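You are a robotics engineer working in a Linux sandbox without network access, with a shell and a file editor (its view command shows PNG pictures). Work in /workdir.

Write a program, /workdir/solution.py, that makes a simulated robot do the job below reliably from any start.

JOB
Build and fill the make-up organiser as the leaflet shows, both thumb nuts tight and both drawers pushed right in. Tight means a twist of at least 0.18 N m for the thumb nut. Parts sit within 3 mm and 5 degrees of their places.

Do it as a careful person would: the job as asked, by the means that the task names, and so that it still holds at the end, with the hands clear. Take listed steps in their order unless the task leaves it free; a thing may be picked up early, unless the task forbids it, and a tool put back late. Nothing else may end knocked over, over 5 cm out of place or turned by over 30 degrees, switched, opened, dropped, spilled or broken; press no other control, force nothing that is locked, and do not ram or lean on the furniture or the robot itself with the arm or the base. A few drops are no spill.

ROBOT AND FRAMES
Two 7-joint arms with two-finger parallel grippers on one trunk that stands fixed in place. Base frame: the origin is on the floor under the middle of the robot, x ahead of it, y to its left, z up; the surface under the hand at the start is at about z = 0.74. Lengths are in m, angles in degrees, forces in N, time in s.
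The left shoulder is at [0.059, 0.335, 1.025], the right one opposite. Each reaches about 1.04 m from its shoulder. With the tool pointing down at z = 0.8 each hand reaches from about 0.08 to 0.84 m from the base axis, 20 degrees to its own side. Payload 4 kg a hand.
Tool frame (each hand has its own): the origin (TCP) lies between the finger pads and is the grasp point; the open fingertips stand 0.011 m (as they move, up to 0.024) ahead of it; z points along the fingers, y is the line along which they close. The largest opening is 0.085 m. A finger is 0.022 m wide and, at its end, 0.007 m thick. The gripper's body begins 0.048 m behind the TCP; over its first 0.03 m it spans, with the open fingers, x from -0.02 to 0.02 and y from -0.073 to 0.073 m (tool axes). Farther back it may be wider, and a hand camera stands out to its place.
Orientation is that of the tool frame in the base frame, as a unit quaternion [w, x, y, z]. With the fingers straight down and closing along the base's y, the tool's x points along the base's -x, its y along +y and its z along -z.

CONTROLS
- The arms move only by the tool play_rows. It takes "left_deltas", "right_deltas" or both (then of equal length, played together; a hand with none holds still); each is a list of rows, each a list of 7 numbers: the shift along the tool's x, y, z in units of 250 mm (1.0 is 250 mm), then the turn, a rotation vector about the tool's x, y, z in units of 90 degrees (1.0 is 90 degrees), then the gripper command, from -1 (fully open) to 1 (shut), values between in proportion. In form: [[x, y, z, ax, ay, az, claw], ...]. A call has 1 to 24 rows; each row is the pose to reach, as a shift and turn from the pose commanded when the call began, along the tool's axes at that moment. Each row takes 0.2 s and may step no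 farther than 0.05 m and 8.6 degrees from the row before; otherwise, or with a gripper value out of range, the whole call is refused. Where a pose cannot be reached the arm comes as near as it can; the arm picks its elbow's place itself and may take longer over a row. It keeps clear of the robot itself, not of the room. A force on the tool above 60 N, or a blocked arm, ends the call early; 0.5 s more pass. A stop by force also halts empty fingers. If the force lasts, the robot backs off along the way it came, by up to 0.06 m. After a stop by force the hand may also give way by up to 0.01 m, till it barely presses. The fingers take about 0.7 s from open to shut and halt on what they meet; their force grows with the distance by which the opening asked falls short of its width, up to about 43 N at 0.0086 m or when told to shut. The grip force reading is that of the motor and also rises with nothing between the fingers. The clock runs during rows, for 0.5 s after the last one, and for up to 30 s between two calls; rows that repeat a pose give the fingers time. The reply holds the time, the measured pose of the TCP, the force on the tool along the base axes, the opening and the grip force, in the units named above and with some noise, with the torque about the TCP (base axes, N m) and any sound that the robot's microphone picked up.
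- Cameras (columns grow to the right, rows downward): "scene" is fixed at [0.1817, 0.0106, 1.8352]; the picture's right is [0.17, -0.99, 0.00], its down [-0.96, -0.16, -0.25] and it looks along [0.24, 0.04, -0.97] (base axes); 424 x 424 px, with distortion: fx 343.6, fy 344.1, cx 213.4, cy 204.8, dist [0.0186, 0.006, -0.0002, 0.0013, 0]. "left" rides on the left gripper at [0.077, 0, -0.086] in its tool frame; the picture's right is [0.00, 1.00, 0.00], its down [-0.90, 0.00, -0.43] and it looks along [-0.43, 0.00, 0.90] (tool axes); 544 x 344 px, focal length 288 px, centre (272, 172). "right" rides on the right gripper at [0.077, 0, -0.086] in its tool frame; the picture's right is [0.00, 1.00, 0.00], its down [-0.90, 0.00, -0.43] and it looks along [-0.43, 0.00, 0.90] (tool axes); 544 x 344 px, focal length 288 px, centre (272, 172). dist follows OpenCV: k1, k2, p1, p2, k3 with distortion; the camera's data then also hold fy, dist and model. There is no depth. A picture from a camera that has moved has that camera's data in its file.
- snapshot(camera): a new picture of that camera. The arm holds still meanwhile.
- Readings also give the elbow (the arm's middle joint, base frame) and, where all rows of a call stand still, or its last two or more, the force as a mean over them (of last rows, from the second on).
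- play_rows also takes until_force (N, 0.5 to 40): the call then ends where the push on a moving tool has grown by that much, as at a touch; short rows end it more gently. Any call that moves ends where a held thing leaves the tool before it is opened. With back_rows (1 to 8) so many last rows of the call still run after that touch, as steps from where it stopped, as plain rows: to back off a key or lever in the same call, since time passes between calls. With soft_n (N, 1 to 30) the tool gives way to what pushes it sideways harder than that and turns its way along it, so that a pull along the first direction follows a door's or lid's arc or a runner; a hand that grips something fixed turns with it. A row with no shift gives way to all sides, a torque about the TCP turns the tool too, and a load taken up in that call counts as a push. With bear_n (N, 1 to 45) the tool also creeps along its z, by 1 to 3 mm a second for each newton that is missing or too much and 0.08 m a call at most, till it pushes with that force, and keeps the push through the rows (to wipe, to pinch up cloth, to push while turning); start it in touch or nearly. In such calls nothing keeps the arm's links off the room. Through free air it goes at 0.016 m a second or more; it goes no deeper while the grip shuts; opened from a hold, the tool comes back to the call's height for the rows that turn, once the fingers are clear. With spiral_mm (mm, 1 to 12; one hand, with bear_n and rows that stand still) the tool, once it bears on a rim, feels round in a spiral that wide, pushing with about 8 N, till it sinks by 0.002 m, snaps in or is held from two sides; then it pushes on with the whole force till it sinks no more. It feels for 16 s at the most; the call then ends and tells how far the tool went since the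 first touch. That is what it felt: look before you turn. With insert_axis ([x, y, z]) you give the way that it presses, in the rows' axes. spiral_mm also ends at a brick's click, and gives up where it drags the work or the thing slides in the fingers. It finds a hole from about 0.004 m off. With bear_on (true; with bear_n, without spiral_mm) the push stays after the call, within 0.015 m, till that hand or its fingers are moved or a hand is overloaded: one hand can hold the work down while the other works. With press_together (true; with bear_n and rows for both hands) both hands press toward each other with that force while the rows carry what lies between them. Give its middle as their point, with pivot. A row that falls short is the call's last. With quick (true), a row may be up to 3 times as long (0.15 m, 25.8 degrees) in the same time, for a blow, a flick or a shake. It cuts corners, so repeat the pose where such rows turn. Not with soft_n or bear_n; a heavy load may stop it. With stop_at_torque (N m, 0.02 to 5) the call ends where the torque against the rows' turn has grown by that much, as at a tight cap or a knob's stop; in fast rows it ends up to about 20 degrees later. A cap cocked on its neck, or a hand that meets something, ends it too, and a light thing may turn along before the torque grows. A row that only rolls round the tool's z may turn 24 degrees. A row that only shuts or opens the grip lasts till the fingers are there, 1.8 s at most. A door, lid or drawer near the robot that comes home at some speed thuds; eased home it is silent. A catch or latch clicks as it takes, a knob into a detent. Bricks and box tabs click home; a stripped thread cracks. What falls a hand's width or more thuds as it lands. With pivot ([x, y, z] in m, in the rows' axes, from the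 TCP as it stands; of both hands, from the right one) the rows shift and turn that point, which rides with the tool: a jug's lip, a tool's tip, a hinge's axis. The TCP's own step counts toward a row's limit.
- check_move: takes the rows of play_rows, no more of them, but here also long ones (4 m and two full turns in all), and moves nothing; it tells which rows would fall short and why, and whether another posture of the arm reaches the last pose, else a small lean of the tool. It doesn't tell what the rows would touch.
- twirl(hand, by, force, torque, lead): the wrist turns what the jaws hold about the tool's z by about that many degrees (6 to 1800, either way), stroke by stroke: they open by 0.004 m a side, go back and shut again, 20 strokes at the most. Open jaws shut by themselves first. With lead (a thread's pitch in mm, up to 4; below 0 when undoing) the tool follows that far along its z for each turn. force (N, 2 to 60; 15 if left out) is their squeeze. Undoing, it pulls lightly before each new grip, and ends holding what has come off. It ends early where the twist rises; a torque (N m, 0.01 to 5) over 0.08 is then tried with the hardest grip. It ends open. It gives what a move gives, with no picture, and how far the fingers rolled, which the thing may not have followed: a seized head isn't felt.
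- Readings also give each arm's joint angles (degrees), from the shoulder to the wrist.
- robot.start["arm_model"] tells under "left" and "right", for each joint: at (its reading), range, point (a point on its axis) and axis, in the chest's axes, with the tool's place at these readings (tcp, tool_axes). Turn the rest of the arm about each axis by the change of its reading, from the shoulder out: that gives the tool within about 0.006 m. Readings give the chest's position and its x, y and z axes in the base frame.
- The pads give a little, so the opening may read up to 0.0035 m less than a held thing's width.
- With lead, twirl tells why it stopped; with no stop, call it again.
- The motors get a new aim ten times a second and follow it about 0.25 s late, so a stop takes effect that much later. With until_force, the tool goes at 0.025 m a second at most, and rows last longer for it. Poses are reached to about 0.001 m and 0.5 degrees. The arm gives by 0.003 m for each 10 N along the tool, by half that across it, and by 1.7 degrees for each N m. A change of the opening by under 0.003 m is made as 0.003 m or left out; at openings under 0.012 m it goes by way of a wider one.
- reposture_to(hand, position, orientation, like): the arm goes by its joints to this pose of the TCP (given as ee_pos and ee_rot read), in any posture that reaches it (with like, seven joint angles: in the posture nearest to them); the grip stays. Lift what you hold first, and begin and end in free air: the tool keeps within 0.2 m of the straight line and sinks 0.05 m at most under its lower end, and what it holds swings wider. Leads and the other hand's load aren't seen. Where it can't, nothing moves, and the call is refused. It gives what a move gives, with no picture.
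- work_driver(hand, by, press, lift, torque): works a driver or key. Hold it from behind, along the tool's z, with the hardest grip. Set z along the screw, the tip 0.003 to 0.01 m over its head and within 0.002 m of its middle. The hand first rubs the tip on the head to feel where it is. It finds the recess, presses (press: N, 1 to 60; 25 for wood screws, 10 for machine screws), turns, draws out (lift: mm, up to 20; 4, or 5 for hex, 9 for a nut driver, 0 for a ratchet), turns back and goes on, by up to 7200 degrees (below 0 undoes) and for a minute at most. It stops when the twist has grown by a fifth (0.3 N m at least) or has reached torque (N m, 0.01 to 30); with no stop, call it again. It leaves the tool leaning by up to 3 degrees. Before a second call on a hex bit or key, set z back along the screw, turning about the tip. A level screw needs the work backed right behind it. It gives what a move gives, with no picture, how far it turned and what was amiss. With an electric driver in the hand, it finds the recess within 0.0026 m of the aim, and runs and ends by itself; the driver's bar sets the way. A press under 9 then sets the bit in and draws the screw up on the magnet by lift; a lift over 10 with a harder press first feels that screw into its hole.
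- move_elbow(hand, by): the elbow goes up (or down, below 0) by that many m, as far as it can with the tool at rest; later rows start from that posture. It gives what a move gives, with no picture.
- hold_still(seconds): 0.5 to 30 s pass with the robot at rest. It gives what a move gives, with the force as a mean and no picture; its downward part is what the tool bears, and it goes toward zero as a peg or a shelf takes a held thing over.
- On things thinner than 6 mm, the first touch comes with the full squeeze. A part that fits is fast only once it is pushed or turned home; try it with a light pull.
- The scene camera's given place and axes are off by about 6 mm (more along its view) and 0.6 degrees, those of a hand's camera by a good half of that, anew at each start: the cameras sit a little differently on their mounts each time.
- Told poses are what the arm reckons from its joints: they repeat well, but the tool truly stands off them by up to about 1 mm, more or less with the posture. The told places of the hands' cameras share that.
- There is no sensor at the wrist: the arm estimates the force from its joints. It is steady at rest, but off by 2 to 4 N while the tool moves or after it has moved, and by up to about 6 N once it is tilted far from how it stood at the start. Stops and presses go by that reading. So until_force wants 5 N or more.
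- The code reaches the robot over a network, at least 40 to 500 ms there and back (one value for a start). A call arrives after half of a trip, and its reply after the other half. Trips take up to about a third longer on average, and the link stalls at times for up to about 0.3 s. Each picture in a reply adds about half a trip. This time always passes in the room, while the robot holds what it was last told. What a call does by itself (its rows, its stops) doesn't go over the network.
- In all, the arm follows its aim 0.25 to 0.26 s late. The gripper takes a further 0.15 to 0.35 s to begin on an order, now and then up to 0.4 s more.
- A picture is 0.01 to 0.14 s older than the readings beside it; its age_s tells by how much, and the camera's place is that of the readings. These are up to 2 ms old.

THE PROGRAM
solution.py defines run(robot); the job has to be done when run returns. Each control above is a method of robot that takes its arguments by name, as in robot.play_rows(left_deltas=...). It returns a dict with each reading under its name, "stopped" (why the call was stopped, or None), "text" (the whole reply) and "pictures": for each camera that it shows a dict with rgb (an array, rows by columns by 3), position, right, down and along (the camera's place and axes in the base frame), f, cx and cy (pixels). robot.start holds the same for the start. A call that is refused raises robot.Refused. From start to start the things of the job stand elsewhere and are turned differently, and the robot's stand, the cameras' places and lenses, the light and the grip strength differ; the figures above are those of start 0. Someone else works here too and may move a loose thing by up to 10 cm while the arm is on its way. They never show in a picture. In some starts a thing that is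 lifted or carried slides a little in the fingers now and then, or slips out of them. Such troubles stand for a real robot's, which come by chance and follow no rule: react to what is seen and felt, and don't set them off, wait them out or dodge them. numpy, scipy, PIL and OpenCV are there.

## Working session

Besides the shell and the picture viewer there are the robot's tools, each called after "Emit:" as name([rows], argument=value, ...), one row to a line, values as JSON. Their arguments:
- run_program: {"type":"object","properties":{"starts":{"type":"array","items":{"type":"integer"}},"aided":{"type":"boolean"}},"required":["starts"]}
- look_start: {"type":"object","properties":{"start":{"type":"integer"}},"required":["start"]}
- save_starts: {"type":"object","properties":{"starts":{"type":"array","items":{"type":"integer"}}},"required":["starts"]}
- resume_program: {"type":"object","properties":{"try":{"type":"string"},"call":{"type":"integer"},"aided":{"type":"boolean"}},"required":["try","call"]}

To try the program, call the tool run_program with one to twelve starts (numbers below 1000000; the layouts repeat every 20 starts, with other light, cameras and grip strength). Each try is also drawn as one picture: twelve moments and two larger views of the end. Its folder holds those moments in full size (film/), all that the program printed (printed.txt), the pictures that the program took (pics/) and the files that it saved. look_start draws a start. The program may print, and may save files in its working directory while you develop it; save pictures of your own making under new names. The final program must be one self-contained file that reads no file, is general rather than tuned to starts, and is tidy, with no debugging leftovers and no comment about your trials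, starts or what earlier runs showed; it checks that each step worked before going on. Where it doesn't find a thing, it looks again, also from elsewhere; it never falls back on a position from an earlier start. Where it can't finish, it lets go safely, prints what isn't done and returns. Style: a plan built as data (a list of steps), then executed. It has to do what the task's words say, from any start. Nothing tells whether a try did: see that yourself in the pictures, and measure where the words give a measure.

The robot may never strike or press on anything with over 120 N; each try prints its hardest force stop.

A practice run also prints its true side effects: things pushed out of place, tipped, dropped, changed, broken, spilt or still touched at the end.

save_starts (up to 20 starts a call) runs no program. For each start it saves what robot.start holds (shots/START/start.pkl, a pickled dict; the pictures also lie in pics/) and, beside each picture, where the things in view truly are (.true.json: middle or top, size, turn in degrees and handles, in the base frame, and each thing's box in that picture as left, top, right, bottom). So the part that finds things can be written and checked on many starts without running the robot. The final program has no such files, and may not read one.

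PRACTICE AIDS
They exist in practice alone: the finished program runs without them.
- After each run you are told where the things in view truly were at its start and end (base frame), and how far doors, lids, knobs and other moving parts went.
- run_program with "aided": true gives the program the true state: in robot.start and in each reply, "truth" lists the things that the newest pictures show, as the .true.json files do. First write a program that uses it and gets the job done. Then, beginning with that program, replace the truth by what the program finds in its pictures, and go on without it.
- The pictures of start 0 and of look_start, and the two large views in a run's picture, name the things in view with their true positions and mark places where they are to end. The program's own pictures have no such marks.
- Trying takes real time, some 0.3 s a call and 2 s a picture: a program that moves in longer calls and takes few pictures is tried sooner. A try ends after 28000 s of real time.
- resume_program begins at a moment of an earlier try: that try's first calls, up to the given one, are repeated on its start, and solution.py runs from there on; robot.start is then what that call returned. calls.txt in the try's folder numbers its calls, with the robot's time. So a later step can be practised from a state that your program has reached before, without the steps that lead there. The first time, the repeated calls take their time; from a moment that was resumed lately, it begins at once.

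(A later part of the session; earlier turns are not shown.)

```bash
cd /workdir && cat src/j_job.py
```

```text
# ---------------------------------------------------------------- getting about and looking

RACKED = {"wall": spread(0.7, 1, 0.2, 0.1, 1, 0.3), "mirror": spread(1, 0.7, 0.2, 1, 0.1, 0.2),
          "divider": spread(1, 0.7, 0.2, 1, 0.1, 0.2)}


def overhead(x, y):
    """The tool pose from which the camera looks straight down on a place of the table."""
    return frame((x, y, TABLE + 0.48), rot("z", -90) @ rot("x", 180)) @ inv(CAMERA_MOUNT)


def within_reach(places):
    return (places[:, 0] > 0.17) & (np.hypot(places[:, 0] - 0.06, np.abs(places[:, 1]) - 0.33) < 0.84)


def facing_robot(places):
    return (np.abs(places[:, 0] - 0.7) < 0.27) & (np.abs(places[:, 1]) < 0.6) & (np.sin(places[:, 2]) < -0.6)


class Bench:
    """The robot at its table: what it knows of the things, and how it gets about among them."""

    def __init__(self, robot):
        self.rig = Rig(robot)
        self.arms = self.rig.arms
        self.things = []
        self.doubted, self.strays, self.missing = [], [], []
        self.planner = Planner(robot.start, self.things)
        self.base = None

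    def load(self, hand):
        return next((thing for thing in self.things if thing.holder == hand), None)

    def riders(self, holder):
        return [thing for thing in self.things if thing.holder is holder and thing.kind in FRAME_PARTS]

    def doubt(self, thing):
        if thing not in self.doubted:
            log("   doubt", thing.kind, thing.colour)  #dbg
            self.doubted.append(thing)

    def lose(self, thing):
        """Count a part as lying about, to be looked for and fetched anew."""
        thing.holder, thing.pose = None, thing.placed(self.rig.tools())
        self.strays.append(thing)
        self.doubt(thing)

    def look(self, *hands):
        """New views; loose things that are missing from them are noted."""
        views = self.rig.look(*hands)
        for thing in self.things:
            if thing.holder is None and thing.kind in STANDERS and any(seems_gone(thing, view, self.things) for view in views):
                self.doubt(thing)
        return views

    def try_travel(self, hand, goal, effort=0):
        """Take a hand to a pose if there is a free way, planning anew where the arm falls short."""
        arm, other, model = self.arms[hand], other_hand(hand), self.planner.arms[hand]
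        for _ in range(3):
            rows = self.planner.route(hand, arm.aimed(), model.sign * arm.reading("joint angles")[6], goal,
                                      round(max(arm.gap(), 0) / MM), self.load(hand),
                                      (self.arms[other].pose(), self.load(other)), effort=effort)
            if rows is None:
                return False
            arrived = arm.follow(rows)
            if np.linalg.norm(model.bones(model.solve(arm.told()[None]))[0] - arm.reading("elbow")) > 0.1:
                arm.raise_elbow()
            if arrived:
                return True
        return False

    def travel(self, hand, goal):
        """Take a hand to a pose; the other one steps aside if it is in the way."""
        self.unwind(hand)
        if not self.try_travel(hand, goal, 60):
            self.park(other_hand(hand))
            if not self.try_travel(hand, goal, 500):
                raise Trouble(f"there is no free way for the {hand} hand")

    def parking(self, hand):
        return overhead(0.42, 0.58 * self.planner.arms[hand].sign)

    def park(self, hand):
        arm, parking = self.arms[hand], self.parking(hand)
        there = apart(arm.aimed(), parking)[0] < 0.02 or self.try_travel(hand, parking, 300)
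        if not there and (self.load(hand) or arm.pose()[2, 3] < TABLE + 0.27):
            raise Trouble(f"the {hand} hand finds no way aside")
        if not there or arm.wound_up():
            self.swing_to_parking(hand)

    def swing_to_parking(self, hand):
        model, parking = self.planner.arms[hand], self.parking(hand)
        self.arms[hand].swing(parking, model.as_read(model.solve(parking[None])[0]))

    def unwind(self, hand):
        if self.arms[hand].wound_up():
            log("   unwind", hand, self.arms[hand].reading("joint angles"))  #dbg
            with suppress(Trouble):
                self.park(hand)

    def make_room(self, hand, tools):
        """Park the other hand if it is too near to these poses."""
        other = other_hand(hand)
        if self.planner.arm_clearance(hand, np.array(tools), self.load(hand), (self.arms[other].pose(), None)).min() < 0.06:
            self.park(other)

    def stand_at_best(self, hand, tools, merits):
        """Take a hand to the best of these poses that it can get to. Tells whether there was one."""
        if not len(tools):
            return False
        self.unwind(hand)
        model = self.planner.arms[hand]
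        joints, now = model.solve(tools), model.solve(self.arms[hand].aimed()[None])
        costs = np.abs(joints - now).max(1) / 900 + 0.2 * np.exp(-model.room(joints) / 15) - merits
        return any(self.try_travel(hand, tools[index]) for index, in cheapest(costs, 8))

    def watch(self, hand, thing, poses, others=()):
        """Put a hand's camera where it sees much of a thing at these poses, clear of the other arm at `others`."""
        other = other_hand(hand)
        points = thing.shape.points[::max(len(thing.shape.points) // 40, 1)]
        points = np.vstack([apply(pose, points) for pose in poses])
        normal = poses[0][:3, (thing.shape.high - thing.shape.low).argmin()]
        others = [(tool, self.load(other)) for tool in [self.arms[other].pose(), *others]]
        nearest = 0.15 + 0.7 * thing.shape.radius
        tools = self.planner.viewpoints(hand, points.mean(0), nearest + np.array([0, 0.07, 0.15, 0.25]), (25, 45, 62), others)
        blockers = [(shape, pose, 0) for shape, pose in self.planner.obstacles(thing)]
        blockers += [(gripper_shape(30), tool, 0) for tool, _ in others[:2]]
        shown, merits = {}, []
        for camera in tools @ CAMERA_MOUNT:
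            eye, local = camera[:3, 3], apply(inv(camera), points)
            key = tuple(eye.round(3))
            if key not in shown:
                shown[key] = ~hidden(points, eye, blockers)
            across, down = local[:, :2].T / local[:, 2]
            framed = (np.abs(across) < 0.9) & (down > -0.55) & (down < 0.2)
            facing = 0.5 + 0.5 * abs(camera[:3, 2] @ normal) if thing.kind in FRAME_PARTS else 1
            merits.append((shown[key] & framed).mean() * facing * (nearest / local[:, 2].mean()) ** 0.7)
        self.arms[hand].jaws(OPENING)
        return self.stand_at_best(hand, tools, np.array(merits))

    def look_around(self, hand, place, distances, tilts, count):
        """Views of a place from several sides, with the camera turned another way each time."""
        other, views = other_hand(hand), []
        self.arms[hand].jaws(OPENING)
        tools = self.planner.viewpoints(hand, place, distances, tilts, [(self.arms[other].pose(), self.load(other))])
        for _ in range(count):
            merits = -0.3 * tools[:, 2, 2]
            for view in views:
                taken = view.tools[hand]
                merits += 0.5 * np.exp(-tools[:, :3, 0] @ taken[:3, 0] / 3) - np.exp(
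                    -np.linalg.norm((tools - taken) @ CAMERA_MOUNT[:, 3], axis=1) / 0.15)
            if self.stand_at_best(hand, tools, merits):
                views += self.rig.look(hand)
        return views

    def overview(self):
        """Views of the whole table."""
        views = []
        for hand, outer, inner in (("left", 0.48, 0.12), ("right", -0.40, -0.08)):
            if self.load(hand):
                continue
            self.arms[hand].jaws(OPENING)
            for x, y in ((0.62, outer), (0.37, outer), (0.37, inner), (0.62, inner)):
                if self.try_travel(hand, overhead(x, y)):
                    views += self.rig.look(hand)
            for target, heading in (((0.62, inner), (1, 0)), ((0.55, outer * 0.85), (0.5, np.sign(outer)))):
                tools = self.planner.viewpoints(hand, np.r_[target, TABLE], (0.5, 0.56), (30, 40))
                if self.stand_at_best(hand, tools, 3 * (tools @ CAMERA_MOUNT)[:, :2, 2] @ unit(np.array(heading))):
                    views += self.rig.look(hand)
            self.park(hand)
        return views

    def survey(self, stock):
        """Look the table over, find all things and calibrate the cameras."""
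        unknown = Thing("unknown", shift(z=TABLE))
        self.things.append(unknown)
        for hand, arm in self.arms.items():
            arm.go(shift(z=max(1.13 - arm.aimed()[2, 3], 0)) @ arm.aimed())
            self.swing_to_parking(hand)
        views = self.overview()
        self.things.remove(unknown)
        self.take_stock(stock, views)
        for hand in HANDS:
            end = 0.07 * np.sign(self.base.pose[1, 0]) * self.planner.arms[hand].sign
            views += self.look_around(hand, apply(self.base.pose, (end, 0, 0)), (0.22,), (15, 30), 3)
            self.park(hand)
        fit({thing: STANDING for thing in self.things if thing.holder is None and len(thing.shape.points)}, views,
            self.things, (3, 2, 1.5), calibrate=True)
        self.planner.area = cv2.convexHull(np.array([thing.placed()[:2, 3] for thing in self.things], np.float32))
        log("mounts", [md(inv(CAMERA_MOUNT) @ m) for m in self.rig.mounts.values()])  #dbg
        for t in self.things: log("  ", t.kind, t.colour, md(t.placed()))  #dbg

    def take_stock(self, stock, views):
        for kind, colour, riders in stock:
            thing, rest = Thing(kind, np.eye(4), colour), rests_of(kind)[0]
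            riders = [Thing(name, at(*place), holder=thing) for name, place in riders]
            rating, share = locate(thing, riders, [rest], views, self.things, facing_robot if kind == "leaflet" else within_reach)
            log("found", kind, colour, np.round((rating, share), 2))  #dbg
            if kind in STANDERS and (rating < 0.2 or share < 0.55):
                self.doubt(thing)
            self.things += [thing] + riders
            if kind == "base":
                self.base = thing
            if kind == "deck":
                fit({self.base: STANDING, thing: STANDING}, views, self.things, (6, 4, 2.5, 1.5), calibrate=True)
                self.things.append(Thing("deck rest", thing.pose @ inv(rest)))

    def refind(self, thing):
        """Look again for a thing: around where it was, then all over the table. Gives the views, if they show it."""
        last, riders = thing.pose, self.riders(thing)
        middle = apply(last, thing.shape.middle)
        free = [hand for hand in (HANDS if middle[1] > 0 else HANDS[::-1]) if not self.load(hand)]
        with suppress(Trouble):
            self.park(other_hand(free[0]))
        distance = 0.28 + thing.shape.radius
        views = self.look_around(free[0], np.r_[middle[:2], TABLE], (distance, distance + 0.08), (10, 30), 3)
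        known = [other for other in self.things if other not in self.doubted + riders and other.holder not in HANDS]
        for radius in (0.3, np.inf):
            if radius > 1:
                views += self.overview()
            if views and relocate(thing, riders, last, views, known, lambda places: (
                    within_reach(places) & (np.linalg.norm(places[:, :2] - middle[:2], axis=1) < radius))):
                if thing.kind in TUBS:
                    self.find_mouth(free[0], thing, views)
                log("   refind", thing.kind, md(thing.pose), "moved", md(inv(last) @ thing.pose))  #dbg
                return views
            thing.pose = last
        return []

    def find_mouth(self, hand, tub, views):
        """A tub has the same outline either way up, so look at one of its ends."""
        middle, other = apply(tub.pose, tub.shape.middle), other_hand(hand)
        tools = self.planner.viewpoints(hand, middle, (0.25, 0.32), (20, 45, 60), [(self.arms[other].pose(), self.load(other))])
        eyes = (tools @ CAMERA_MOUNT)[:, :3, 3]
        facing = unit(eyes - middle) @ tub.pose[:3, 2]
        ends = middle + np.outer(np.sign(facing), tub.pose[:3, 2]) * tub.shape.middle[2]
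        blind = hidden(ends, eyes, [(*pair, 0.005) for pair in self.planner.obstacles(tub)])
        if self.stand_at_best(hand, tools, 2 * np.abs(facing) - blind):
            views = views + self.rig.look(hand)
        fit({tub: JOLTED}, views, self.things, (3, 2, 1.5))
        if mouth_votes(tub, views, self.things) < 0:
            tub.pose = tub.pose @ upturn(tub)
            fit({tub: JOLTED}, views, self.things, (3, 2, 1.5))

    def settle_doubts(self):
        """Find the things that are in doubt. A part that can't be found is left out till it is needed."""
        while self.doubted:
            thing = self.doubted[0]
            views = self.refind(thing)
            if thing is self.base and not views:
                raise Trouble("the base is nowhere to be seen")
            self.doubted.pop(0)
            if thing.kind in PARTS and not views:
                log("!! missing", thing.kind)  #dbg
                self.things.remove(thing)
                self.missing.append(thing)
            for rider in self.riders(thing) if thing is not self.base else []:
                if not views or best_fit(rider, [rider.pose], RACKED[rider.kind], views, self.things) < 0.45:
                    self.lose(rider)
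        self.planner.ignored = []


# ---------------------------------------------------------------- handling parts

IN_HAND = spread(1, 0.3, 1, 0.2, 1, 0.2)
SLIPPED = spread(4, 0.3, 4, 0.4, 8, 0.4)


class Hold(NamedTuple):
    """How a hand holds its part: the grip, and the part's pose between the pads."""
    grip: Grip
    pose: np.ndarray


def held_as(pose, grip):
    """The hold nearest to a pose in the hand; the pads leave a part free only in their own plane."""
    return Hold(grip, from_vector(to_vector(pose @ grip.pose) * (1, 0, 1, 0, 1, 0)) @ inv(grip.pose))


class Handling(Bench):
    """Picking parts up, keeping track of them in the hand, passing them on and putting them down."""

    def __init__(self, robot):
        super().__init__(robot)
        self.holds, self.origins = {}, {}

    def refit(self, thing, views, freedom):
        """Fit a part that is about to be gripped to new views."""
        rack = thing.holder
        before = thing.placed()  #dbg
        if not in_sight(thing, views, self.things):
            log("   refit: not in sight", thing.kind)  #dbg
            return
        saved = {member: member.pose for member in (thing, rack or thing)}
        if rack:
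            share = fit({thing: RACKED[thing.kind], rack: SLID}, views, self.things, (4, 3, 2, 1.5), riders=self.riders(rack))[thing]
        else:
            share = best_fit(thing, nearby(thing.pose), freedom, views, self.things)
        log("   refit", thing.kind, round(share, 2), md(inv(before) @ thing.placed()))  #dbg
        if share < 0.5:
            for member, pose in saved.items():
                member.pose = pose
            self.doubt(rack or thing)
            raise Trouble(f"the {thing.kind} isn't where it was")

    def pinching(self, hand, grip):
        """Whether the shut fingers have something of this grip's width between them."""
        return max(grip.width - 4, 1.2) < self.arms[hand].gap() / MM < grip.width + 3

    def has_lost(self, hand):
        return self.load(hand) is not None and not self.pinching(hand, self.holds[hand].grip)

    def grasp(self, hand, thing, grip, freedom=SLID):
        """Close a hand on a part; if that fails, the hand draws back and the grip counts as a failed one."""
        arm = self.arms[hand]
        self.planner.failed_grips.append((thing, grip))
        arm.jaws(grip.opening * MM)
        self.travel(hand, thing.placed() @ grip.pose @ shift(z=-BACK))
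        self.refit(thing, self.look(hand), freedom)
        if any(np.linalg.norm((other.placed() - thing.placed())[:2, 3]) < 0.25 for other in self.doubted if other is not thing):
            raise Trouble(f"something near the {thing.kind} was moved")
        start = thing.placed() @ grip.pose @ shift(z=0.006 - BACK)
        arm.go(start)
        try:
            if arm.feel(thing.placed() @ grip.pose, 8, 0.005):
                raise Trouble(f"the fingers met something on their way to the {thing.kind}")
            self.refit(thing, self.look(hand), freedom)
            arm.jaws(0)
            log("   grasp", hand, thing.kind, "err", md(inv(arm.pose()) @ thing.placed() @ grip.pose), "gap", arm.gap(), grip.width, md(grip.pose))  #dbg
            if not self.pinching(hand, grip):
                raise Trouble(f"the fingers didn't close on the {thing.kind}")
        except Trouble:
            arm.jaws(grip.opening * MM)
            arm.go(start, 0.015)
            self.doubt(thing.holder or thing)
            raise
        self.planner.failed_grips.pop()
        self.holds[hand] = held_as(inv(arm.pose()) @ thing.placed(), grip)
        thing.holder, thing.pose = hand, self.holds[hand].pose
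        if thing in self.doubted:
            self.doubted.remove(thing)

    def pick(self, hand, thing, grip):
        self.make_room(hand, [thing.placed() @ grip.pose @ shift(z=-back) for back in (0, BACK)])
        self.grasp(hand, thing, grip)
        if thing.kind in STANDERS or thing not in self.origins:
            self.origins[thing] = thing.placed(self.rig.tools())
        self.arms[hand].go(moved(self.arms[hand].aimed(), LIFT[-1]), 0.015)
        self.measure(hand, self.look(hand))

    def measure(self, hand, views, over_base=False):
        """Fit what a hand holds to new views; where its edges have gone, it has slid and is searched for."""
        thing, hold = self.load(hand), self.holds[hand]
        if self.has_lost(hand):
            raise Trouble(f"the {thing.kind} has left the fingers")
        if not in_sight(thing, views, self.things):
            log("   not in sight", thing.kind)  #dbg
            return
        freedom = {thing: IN_HAND, self.base: SLID} if over_base else {thing: IN_HAND}
        riders = self.riders(self.base) if over_base else ()

        def settle(candidate):
            share = fit(freedom, views, self.things, (4, 3, 2, 1.5), priors={thing: candidate.pose}, riders=riders)[thing]
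            risen = max(-(thing.pose @ hold.grip.pose)[2, 3] / MM - 1.5, 0)
            return share - 0.03 * min(risen, 5), candidate, thing.pose, self.base.pose

        best, pad = settle(hold), shift(z=0.012)
        jumped = thing.kind in FRAME_PARTS and np.linalg.norm((to_vector(thing.pose @ inv(hold.pose)) / IN_HAND)[::2]) > 2.2
        for enough, margin, shifts, turns in ((1, -0.01, (-3, 0, 3), range(-6, 7, 1)),
                                              (0.82, 0.08, (-4, 0, 4), range(-12, 13, 3)),
                                              (0.6, 0.08, (-10, -4, 2, 8), range(-60, 61, 8)))[not jumped:]:
            if best[0] > enough:
                break
            starts = [pad @ at(x, 0, z + 3) @ turn("y", angle) @ inv(pad) @ hold.pose
                      for x, z, angle in product(shifts, shifts, turns)]
            starts.sort(key=lambda start: -edge_share(thing, start, views, self.things, 4))
            best_fit(thing, [best[2] if margin < 0 else inv(hold.grip.pose)] + starts[:8], SLIPPED, views, self.things, (5, 3.5, 2.5, 1.5))
            slid = held_as(thing.pose, hold.grip)
            thing.pose = slid.pose
            found = settle(slid)
            log("   slide?" if found[0] > best[0] + margin else "   no slide", round(best[0], 2), round(found[0], 2), md(thing.pose @ inv(best[2])))  #dbg
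            if found[0] > best[0] + margin:
                best = found
        share, self.holds[hand], thing.pose, self.base.pose = best
        log("   measure", thing.kind, len(views), round(share, 2), "held", md(thing.pose @ hold.grip.pose), self.arms[hand].gap())  #dbg
        if share < 0.4:
            raise Trouble(f"the {thing.kind} isn't in the hand as it was")
        if thing.kind in TUBS and thing in self.strays and abs(thing.placed(views[0].tools)[2, 2]) > 0.7:
            if mouth_votes(thing, views, self.things) < -0.05:
                thing.pose = thing.pose @ upturn(thing)
                self.holds[hand] = held_as(thing.pose, hold.grip._replace(pose=upturn(thing) @ hold.grip.pose))
                raise Trouble(f"the {thing.kind} is the other way up")

    def release(self, hand, holder=None):
        arm, thing = self.arms[hand], self.load(hand)
        pose = arm.pose() @ thing.pose
        arm.jaws(self.holds[hand].grip.opening * MM)
        thing.holder, thing.pose = holder, inv(holder.pose) @ pose if holder else pose
        arm.go(arm.aimed() @ shift(z=-BACK), 0.015)

    def hand_over(self, hand, meeting):
        thing, giver, taker = self.load(hand), self.arms[hand], other_hand(hand)
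        self.park(taker)
        self.travel(hand, meeting.pose @ inv(thing.pose))
        self.measure(hand, self.look(hand))
        held = thing.pose
        thing.holder, thing.pose = None, giver.pose() @ held
        try:
            self.grasp(taker, thing, meeting.grip, spread(2, 2, 2, 0.7, 0.7, 0.7))
        except Trouble:
            thing.holder, thing.pose = hand, held
            self.doubted[:] = [other for other in self.doubted if other is not thing]
            raise
        giver.jaws(self.holds[hand].grip.opening * MM)
        giver.go(giver.aimed() @ shift(z=-BACK), 0.015)
        self.park(hand)
        self.measure(taker, self.look(taker))

    def set_down(self, hand, berth):
        arm, thing = self.arms[hand], self.load(hand)
        self.make_room(hand, [berth.pose @ inv(thing.pose)])
        self.travel(hand, moved(berth.pose, LIFT[-1]) @ inv(thing.pose))
        for reach in (2, 4, 6):
            self.measure(hand, self.look(hand))
            arm.go(moved(berth.pose, 0.024 * UP) @ inv(thing.pose))
            arm.feel(moved(berth.pose, -0.001 * UP) @ inv(thing.pose))
            if (arm.pose() @ thing.pose - berth.pose)[2, 3] > 0.003:
                arm.bear(-UP, 6, spiral_mm=reach)
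            if (arm.pose() @ thing.pose - berth.pose)[2, 3] < 0.006 or thing.kind in STANDERS:
                break
        self.release(hand)
        thing.pose = berth.pose

    def recover(self):
        """After a mishap, note what has left the hands; it will be looked for below where it was lost."""
        for hand, arm in self.arms.items():
            if self.load(hand):
                self.rig.call("hold_still", seconds=1)
            if self.has_lost(hand):
                self.planner.ignored = [self.load(hand)]
                self.lose(self.load(hand))
                with suppress(Trouble):
                    arm.go(arm.aimed() @ shift(z=-0.03), 0.015)
```

```bash
cd /workdir && cat src/k_fitting.py src/z_main.py
```

```text
# ---------------------------------------------------------------- putting parts in their seats

SEATED = spread(0.6, 0.6, 0.3, 0.3, 0.3, 0.3)
TIGHT = 0.28
SNUG_TRIES = [(0, 0, yaw) for yaw in (0, 0, 0.5, -0.5, 1, -1)]
LOOSE_TRIES = [(0, 0, 0)] + [(1.3 * x, 1.3 * y, 0) for x, y in ((1, 0), (-1, 0), (0, 1), (0, -1), *product((1, -1), (1, -1)))]


class Step(NamedTuple):
    """A part, its seat on the base and the way from there into free air (mm), how it is put in and how brought home."""
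    name: str
    kind: str
    seat: tuple
    way: tuple
    method: str
    finish: str = None
    colour: str = None

    def takes(self, thing):
        return thing.kind == self.kind and self.colour in (None, thing.colour)


class Fitting:
    """One hand brings a part into its seat, while the other hand's camera watches."""

    def __init__(self, job, hand, step, thing, symmetry):
        self.job, self.hand, self.step, self.thing, self.symmetry = job, hand, step, thing, symmetry
        self.arm = job.arms[hand]
        self.cameras = [hand]
        self.felt = False

    def run(self):
        """Do what is left to do, also after a mishap."""
        if self.thing.holder == self.hand:
            try:
                self.hover()
                self.review_walls()
                getattr(self, self.step.method)()
            except Trouble:
                if not (self.job.has_lost(self.hand) and self.is_guided()):
                    self.withdraw()
                    raise
                self.job.release(self.hand, self.job.base)
                self.inspect()
            checkpoint(self.job, "let go " + self.step.name)  #dbg
        if self.step.finish:
            getattr(self, self.step.finish)()
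        self.confirm()

    def seat(self):
        return self.job.base.pose @ at(*self.step.seat)

    def home(self):
        """The part's pose on the base once it is in its seat."""
        return at(*self.step.seat) @ self.symmetry

    def tool(self, away):
        """The tool's pose when the part is `away` from its seat."""
        return self.seat() @ away @ self.symmetry @ inv(self.thing.pose)

    def away(self):
        """Where the part is, as seen from its seat."""
        return inv(self.seat()) @ self.thing.placed(self.job.rig.tools()) @ inv(self.symmetry)

    def height(self, x=0):
        """How many mm the part is above its seat, at this place along it."""
        return apply(self.away(), (x * MM, 0, 0))[2] / MM

    def is_guided(self):
        """Whether the part is so far in that it stays on its way without the hand."""
        return np.linalg.norm(self.away()[:3, 3]) / MM < np.linalg.norm(self.step.way[1]) - 8

    def hover(self):
        """Bring the part to the outer end of its way, and the other hand's camera to where it sees that."""
        job, other = self.job, other_hand(self.hand)
        tools = [self.tool(at(*offset)) for offset in self.step.way]
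        inner, outer = tools[0], tools[-1]
        tools.append(inner @ shift(z=-BACK))
        job.make_room(self.hand, tools)
        job.travel(self.hand, moved(outer, 0.012 * UP))
        if job.watch(other, self.thing, [inner @ self.thing.pose, outer @ self.thing.pose], tools):
            self.cameras = [other, self.hand]

    def review_walls(self):
        """Make sure that the walls stand as they were put, as long as no panel holds them."""
        job, walls = self.job, list(self.job.seated.values())
        if walls and all(wall.thing.kind == "wall" for wall in walls):
            views = job.look(*self.cameras)
            self.track_base(views)
            for wall in walls:
                if job.strays.count(wall.thing) < 3 and in_sight(wall.thing, views, job.things):
                    if wall.judge(views) < 0.45 or not wall.is_home():
                        wall.give_up()
                        raise Trouble(f"{wall.step.name} doesn't stand as it was put")
                    wall.thing.pose = wall.home()

    def withdraw(self):
        """Take a part that is still held back out along its way."""
        if self.thing.holder == self.hand and np.linalg.norm(self.away()[:3, 3]) < 0.12:
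            way = np.array(self.step.way) * MM
            for start, end in zip(way, way[1:]):
                left = max((end - self.away()[:3, 3]) @ unit(end - start), 0)
                self.arm.feel(moved(self.arm.aimed(), self.seat()[:3, :3] @ unit(end - start) * left), 15)

    def track_base(self, views):
        job, base = self.job, self.job.base
        riders = [rider for rider in job.riders(base) if rider is not self.thing]
        last = base.pose
        share = fit({base: SLID}, views, job.things, (4, 3, 2, 1.5), riders=riders)[base]
        if share < 0.65:
            starts = [last @ flat(x * MM, y * MM, 0, yaw) for x, y, yaw in product((-5, 0, 5), (-5, 0, 5), (-2, 0, 2))]
            share = best_fit(base, [base.pose] + starts, SLID, views, job.things, riders=riders)
        log("   base", round(share, 2), md(inv(last) @ base.pose))  #dbg
        if share < 0.5:
            base.pose = last
            job.doubt(base)
            raise Trouble("the base isn't where it was")

    def measure(self):
        views = self.job.look(*self.cameras)
        self.track_base(views)
        self.job.measure(self.hand, views, over_base=True)

    def advance(self, away):
        """Set the part on course, then move it on to `away` or till it meets something."""
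        goal, now = self.tool(away), self.arm.aimed()
        left = (now - goal)[:3, 3] @ self.seat()[:3, :3]
        left = left * (np.abs(left) == np.abs(left).max())
        first = moved(goal, self.seat()[:3, :3] @ (left - np.clip(left, -0.002, 0.002)))
        rows = np.concatenate([between(now, first, 0.003), between(first, goal, 0.003)])
        stopped = self.arm.play(rows, free=away[2, 3] > 0.012, until_force=5)
        log("   advance", md(away)[:3], "stopped" if stopped else "", md(self.away()), self.arm.reading("ft_force"))  #dbg

    def feel_in(self):
        """Feel round for the opening, bearing on the rim."""
        self.arm.bear(-UP, 8, spiral_mm=2)
        log("   spiral", md(self.away()), self.arm.reading("ft_force"))  #dbg

    def lower(self, offset, slack=2.2):
        """Lower the part to `offset` (mm); where it lands on a rim, feel for the opening."""
        enough, snug = max(offset[2], 0) + slack, self.thing.kind != "cup"
        for x, y, yaw in SNUG_TRIES if snug else LOOSE_TRIES:
            self.measure()
            if self.height() > enough:
                self.advance(at(*offset) @ at(x, y, 0) @ turn("z", yaw * 0.06 / max(self.thing.shape.radius, 0.06)))
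            landed = self.height()
            if landed > enough and snug:
                self.feel_in()
            if self.height() < enough:
                return
            if offset[2] < 0 and self.is_guided() and self.height() > landed - 6 and self.settles():
                return
            self.arm.go(moved(self.arm.pose(), 0.006 * UP))
        raise Trouble(f"the {self.step.name} doesn't go in")

    def settles(self):
        """Open the fingers and see whether the part is home without them; if not, they take it again."""
        thing, held = self.thing, self.thing.pose
        self.arm.jaws(self.job.holds[self.hand].grip.opening * MM)
        thing.holder, thing.pose = self.job.base, at(*self.step.seat) @ self.away() @ self.symmetry
        home = False
        with suppress(Trouble):
            home = self.inspect() > 0.5 and self.is_home()
        log("   settles", home)  #dbg
        thing.holder, thing.pose = self.hand, inv(self.arm.pose()) @ thing.placed() if home else held
        if not home:
            self.arm.jaws(0)
        return home

    def insert(self):
        """Lower the part down its way and let go."""
        for offset in self.step.way[::-1]:
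            if self.height() > offset[2] + 2.2:
                self.lower(offset)
        self.job.release(self.hand, self.job.base)

    def lay(self):
        """Thread the deck onto the stud by the hand, swing its far end onto the other stud, and lower it."""
        end = STUD_X * np.sign((self.symmetry @ inv(self.thing.pose))[0, 3])

        def ends(near, far):
            """The deck with its holes at these (y, z) from their seats."""
            slope_y, slope_z = np.degrees(np.subtract(near, far) / (2 * end))
            return at(end, *near) @ turn("z", slope_y) @ turn("y", -slope_z) @ at(-end, 0, 0)

        def swing(near, far, width):
            rows = [self.tool(ends((0, near), (width * share, far))) for share in (-1, -0.5, 0, 0.5, 1, 1, 0.5, 0, -0.5, -1, -1, 0)]
            self.arm.play(rows, free=False)

        for near, far in (((-4, 42), (-4, 42)), ((-4, 26), (-5, 29)), ((0, 21), (-3, 26)), ((0, 10), (-3, 20))):
            self.measure()
            self.advance(ends(near, far))
        if self.height(end) > 13:
            self.feel_in()
        for width in (3, 4, 5, 6):
            if self.height(end) > 13:
                raise Trouble("the deck doesn't go over the stud")
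            swing(9, 16 - width, width)
            self.measure()
            log("   ends", self.height(end), self.height(-end))  #dbg
            if self.height(-end) < 17.5 - width:
                break
        else:
            raise Trouble("the deck doesn't go over the far stud")
        self.advance(ends((0, -1), (0, -2)))
        if self.height(end) > 2.2:
            self.feel_in()
        self.measure()
        log("   ends", self.height(end), self.height(-end))  #dbg
        if self.height(-end) > 2.2:
            swing(0, -3, 2)
        self.job.release(self.hand, self.job.base)

    def thread(self):
        """Set the nut on its stud."""
        for offset in self.step.way[:0:-1]:
            self.lower(offset)
        self.lower((0, 0, 5), 4.5)
        self.arm.jaws(0.036)
        self.thing.holder, self.thing.pose = self.job.base, self.home()

    def tighten(self):
        """Spin the nut down till it is tight."""
        arm = self.arm
        self.job.park(other_hand(self.hand))
        self.cameras = [self.hand]
        for _ in range(8):
            yaw = yaw_of(inv(self.seat()) @ arm.aimed())
            arm.go(self.seat() @ flat(0, 0, 0.0055 + fingertip(0.026), yaw) @ turn("x", 180))
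            reason = arm.twirl(720, lead=1.0, torque=TIGHT)
            self.felt = bool(reason) and "torque asked" in reason
            seen = self.inspect() > 0.3
            if self.felt or not seen:
                break
        arm.go(arm.aimed() @ shift(z=-BACK), 0.015)
        if seen and not self.felt:
            raise Trouble(f"the {self.step.name} doesn't get tight")

    def slide(self):
        """Start the drawer in its bay and let go of it."""
        inner, mouth, above = np.array(self.step.way)
        for offset in (above, mouth):
            self.measure()
            self.advance(at(*offset))
        for x, z in ((0, 0), (0, -0.7), (0, 0.7), (0.8, 0), (-0.8, 0), (0, -1.4)):
            self.measure()
            self.advance(at(*mouth + (x, 10, z)))
            self.measure()
            if self.away()[1, 3] / MM > mouth[1] + 8:
                break
            self.advance(at(*mouth))
        else:
            raise Trouble(f"{self.step.name} doesn't go into its bay")
        self.advance(at(*inner))
        self.measure()
        self.job.release(self.hand, self.job.base)

    def push(self):
        """Push the drawer by its knob, with shut fingers, till it stops."""
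        job, pushes = self.job, pushes_of("drawer")
        clear = min(self.away()[1, 3] / MM, 0) - 4
        berth = Berth(self.seat(), np.array([(0, -MM, 0), (0, clear * MM, 0)]) @ self.seat()[:3, :3].T)
        costs = np.array([job.planner.rate(hand, self.thing, pushes, berth) + (hand != self.hand) for hand in HANDS])
        if not np.isfinite(costs).any():
            raise Trouble(f"no hand gets at the knob of {self.step.name}")
        (side, index), = cheapest(costs, 1)
        hand, push = HANDS[side], pushes[index].pose
        arm = job.arms[hand]
        arm.jaws(0)
        job.make_room(hand, [self.seat() @ push])
        job.travel(hand, self.seat() @ at(0, clear, 0) @ push)
        log("   push", hand, md(push), md(self.away()))  #dbg
        for force in (5, 6, 8, 11):
            arm.feel(self.seat() @ at(0, 3, 0) @ push, force)
            pushed = arm.pose() @ inv(push)
            log("   pushed", md(inv(self.seat()) @ pushed), arm.reading("ft_force"))  #dbg
            if (inv(self.seat()) @ pushed)[1, 3] > -0.0008:
                break
        arm.go(arm.pose() @ inv(push) @ at(0, -8, 0) @ push)
        arm.go(arm.aimed() @ shift(z=-BACK), 0.015)
        self.track_base(job.look(*self.cameras))
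        depth = (inv(self.seat()) @ pushed)[1, 3] / MM
        self.thing.pose = at(*self.step.seat) @ at(0, min(depth, 0), 0)
        if depth < -1.5:
            raise Trouble(f"{self.step.name} sticks")
        self.felt = depth < 2.4

    def inspect(self):
        views = self.job.look(*self.cameras)
        self.track_base(views)
        return self.judge(views)

    def judge(self, views):
        """Fit the part, let go of, to views: in its seat, unless another pose fits clearly better.

        Gives the share of its edges that were found.
        """
        thing, home, last = self.thing, self.home(), self.thing.pose
        share = best_fit(thing, [home], SEATED, views, self.job.things, (3, 2, 1.5))
        seated, outward = thing.pose, unit(np.subtract(self.step.way[1], self.step.way[0]))
        starts = [last] + [at(*outward * distance) @ home for distance in (3, 6, 9, 12)]
        starts += [home @ turn("y", lean) for lean in (-4, 4) if thing.kind == "wall"]
        other = best_fit(thing, starts, JOLTED, views, self.job.things) if share < 0.88 else 0
        log("   inspect", self.step.name, round(share, 2), round(other, 2), md(self.away()))  #dbg
        if other > max(share + 0.12, 0.6):
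            return other
        thing.pose = seated
        return share

    def is_home(self):
        away, shape = self.away(), self.thing.shape
        feet = shape.corners[shape.corners[:, 2] == shape.low[2]]
        lean = 2.5 if self.thing.kind == "wall" else 4
        return ((apply(away, feet) - feet)[:, 2].max() < 0.0026 and away[2, 2] > np.cos(np.radians(lean))
                and np.linalg.norm((apply(away, shape.middle) - shape.middle)[:2]) < 0.004)

    def confirm(self):
        """Make sure that the part sits in its seat, with looks from elsewhere if the first leaves doubt."""
        job, thing = self.job, self.thing
        for hand in (None, self.hand, other_hand(self.hand)):
            if hand and job.watch(hand, thing, [thing.placed()]):
                self.cameras = [hand]
            seen = self.inspect() > 0.5
            if (seen or self.felt) and self.is_home():
                thing.pose = self.home()
                job.seated[self.step.name] = self
                return
        if not (seen and self.step.finish):
            self.give_up()
        raise Trouble(f"the {self.step.name} doesn't sit in its place")

    def give_up(self):
        self.job.seated.pop(self.step.name, None)
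        self.job.lose(self.thing)


class Job(Handling):
    """Works through the steps of a plan."""

    def __init__(self, robot):
        super().__init__(robot)
        self.seated = {}
        self.fitting = None

    def memory(self):  #dbg
        ix = lambda t: self.things.index(t) if t in self.things else None; ft = lambda f: (f.hand, f.step.name, ix(f.thing), f.symmetry, f.cameras)  #dbg
        return dict(holds={h: (tuple(g.grip), g.pose, 1) for h, g in self.holds.items()}, area=self.planner.area, seated={k: ix(f.thing) for k, f in self.seated.items()}, doubted=[ix(t) for t in self.doubted], strays=[ix(t) for t in self.strays], origins={ix(t): p for t, p in self.origins.items()}, fitting=self.fitting and ft(self.fitting))  #dbg

    def left_of(self, plan):
        return [step for step in plan if step.name not in self.seated]

    def carry_out(self, plan):
        """Work on the first step that isn't done, by as many changes of grip and fresh starts as it takes."""
        effort = Counter()
        while self.left_of(plan):
            step = self.left_of(plan)[0]
            if not effort[step]: checkpoint(self, step.name)  #dbg
            effort[step] += 1
            if effort[step] > 60:
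                raise Trouble(f"the {step.name} doesn't get to its place")
            try:
                self.settle_doubts()
                self.work_on(step)
            except Trouble as trouble:
                log("!! trouble", trouble)  #dbg
                checkpoint(self, "trouble")  #dbg
                effort[step] += 4
                if effort[step] > 56:
                    raise
                self.recover()

    def work_on(self, step):
        """Do the next thing that brings a step on."""
        if self.fitting and self.fitting.step is step and self.fitting.thing.holder is self.base:
            return self.fitting.run()
        berth = Berth(self.base.pose @ at(*step.seat), np.array(step.way) * MM @ self.base.pose[:3, :3].T)
        hand = next((hand for hand in HANDS if self.load(hand)), None)
        if hand is None:
            return self.fetch(step, berth)
        thing = self.load(hand)
        if not step.takes(thing) or self.planner.is_blocked(thing, berth):
            return self.put_aside(hand) if thing.kind in STANDERS else self.let_go(hand)
        grip, start = self.holds[hand].grip._replace(pose=inv(thing.pose)), thing.placed(self.rig.tools())
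        target = (self.planner.seating(hand, thing, grip, start, berth)
                  or self.planner.detour(hand, thing, grip, start, self.planner.offers(thing, berth)))
        if target is None:
            self.let_go(hand)
            raise Trouble(f"the {step.kind} can't be brought to its place in this grip")
        if isinstance(target, Meeting):
            self.hand_over(hand, target)
        elif target.way is LIFT:
            self.set_down(hand, target)
        else:
            checkpoint(self, "held " + step.name)  #dbg
            self.fitting = Fitting(self, hand, step, thing, inv(berth.pose) @ target.pose)
            self.fitting.run()

    def fetch(self, step, berth):
        """Pick up a part for a step, one that has gone astray first; else what is in its way."""
        loose = [thing for thing in self.things if step.takes(thing) and thing.holder is not self.base]
        if not loose:
            thing = next(thing for thing in self.missing if step.takes(thing))
            self.missing.remove(thing)
            self.things.append(thing)
            self.doubt(thing)
            raise Trouble(f"the {step.kind} is nowhere to be seen")
        for group in [[thing] for thing in loose if thing in self.strays] + [loose] + [[thing] for thing in loose]:
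            choice = self.planner.fetching(group, berth) or len(group) == 1 and self.clearing(group[0], berth)
            if choice:
                return self.pick(*choice)
        self.doubt(loose[0].holder or loose[0])
        raise Trouble(f"there is no way to bring a {step.kind} to its place")

    def clearing(self, thing, berth):
        """Which hand is to pick up which loose thing that keeps a part from its seat, and in which grip; or None."""
        planner, ends = self.planner, (thing.placed(), berth.pose)
        loose = [other for other in self.things if other.holder is None and other.kind in STANDERS and other is not thing]
        loose.sort(key=lambda other: min(separation(other.shape, other.pose[None], thing.shape, end, 1)[0] for end in ends))
        planner.ignored, culprits = loose[:5], []
        for other in loose[:5][::-1] if planner.fetching([thing], berth) else []:
            planner.ignored.remove(other)
            if not planner.fetching([thing], berth):
                planner.ignored.append(other)
                culprits.append(other)
        planner.ignored = []
        for other in culprits:
            grips = grips_of(other.kind)
            costs = np.array([planner.rate_takings(hand, other, grips) for hand in HANDS])
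            for side, index in cheapest(costs, 1):
                return HANDS[side], other, grips[index]
        return None

    def put_aside(self, hand):
        """Stand what a hand holds on a free spot, well away from the organiser and from where it stood."""
        thing = self.load(hand)
        grip, start = self.holds[hand].grip._replace(pose=inv(thing.pose)), thing.placed(self.rig.tools())
        shunned = np.vstack([apply(self.base.pose, [(x, -0.07, 0) for x in (-0.12, 0, 0.12)]), self.origins[thing][:3, 3]])
        berth = self.planner.spot(hand, thing, grip, start, [(hand, grip)], shunned)
        if berth is None:
            raise Trouble(f"there is no free spot for the {thing.kind}")
        self.set_down(hand, berth)

    def let_go(self, hand):
        """Put down what a hand holds: where it came from, else on a free spot, else on what is below it."""
        for way in (lambda: self.set_down(hand, Berth(self.origins[self.load(hand)], LIFT)), lambda: self.put_aside(hand)):
            if self.load(hand):
                with suppress(Trouble):
                    way()
        if self.load(hand):
            self.arms[hand].feel(moved(self.arms[hand].aimed(), -0.4 * UP), pace=0.005)
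            self.release(hand)

    def stand_down(self):
        """Leave both hands empty and clear of everything."""
        for hand in HANDS:
            with suppress(Trouble):
                self.recover()
                self.let_go(hand)
                self.park(hand)


# ---------------------------------------------------------------- the plan

# What stands on the table: kind, colour, and what it carries where (mm).
STOCK = [
    *((kind, None, []) for kind in ("base", "deck", "leaflet")),
    ("panel rack", None, [(kind, (0, y, 8)) for kind, y in zip(("mirror", "divider"), RACKED_PANELS)]),
    ("wall rack", None, [("wall", (x, 2.5, 15)) for x in RACKED_WALLS]),
    *((kind, None, []) for kind in ("cup", "cup", "drawer", "drawer")),
    ("lipstick", "red", []), ("lipstick", "orange", []), ("nut", None, []), ("nut", None, []), ("lipstick", "black", []),
]


def rising(*heights):
    return tuple((0, 0, height) for height in heights)


PLAN = [
    *(Step(f"wall {number}", "wall", (x, 0, 0), rising(-1, 13), "insert") for number, x in enumerate(WALL_X, 1)),
    Step("mirror panel", "mirror", (0, MIRROR_Y, 0), rising(-1, 43, 80), "insert"),
    Step("divider", "divider", (0, DIVIDER_Y, 0), rising(-1, 43, 80), "insert"),
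    Step("deck", "deck", (0, DECK_Y, DECK_Z), ((0, 0, -1), (0, 0, 21), (0, -4, 28), (0, -4, 42)), "lay"),
    *(Step(f"thumb nut {number}", "nut", (x, DECK_Y, DECK_Z + SHEET), rising(0, 16, 30), "thread", "tighten")
      for number, x in enumerate((-STUD_X, STUD_X), 1)),
    *(Step(f"drawer {number}", "drawer", (x, -23.5, 0), ((0, -41.5, 0.6), (0, -69, 0.6), (0, -69, 25)), "slide", "push")
      for number, x in enumerate((-86, 86), 1)),
    *(Step(f"cup {number}", "cup", (x, 30, 0), rising(-1, 81), "insert") for number, x in enumerate((-86, 86), 1)),
    *(Step(f"{colour} lipstick", "lipstick", (x, DECK_Y, -WELL_DEPTH), rising(-1, 58), "insert", colour=colour)
      for colour, x in zip(("red", "orange", "black"), WELL_X)),
]


def run(robot):
    job = Job(robot)
    try:
        job.survey(STOCK)
        job.carry_out(PLAN)
    except Exception as trouble:
        print(f"Stopped: {trouble}. Not done:", ", ".join(step.name for step in job.left_of(PLAN)))
    job.stand_down()
```

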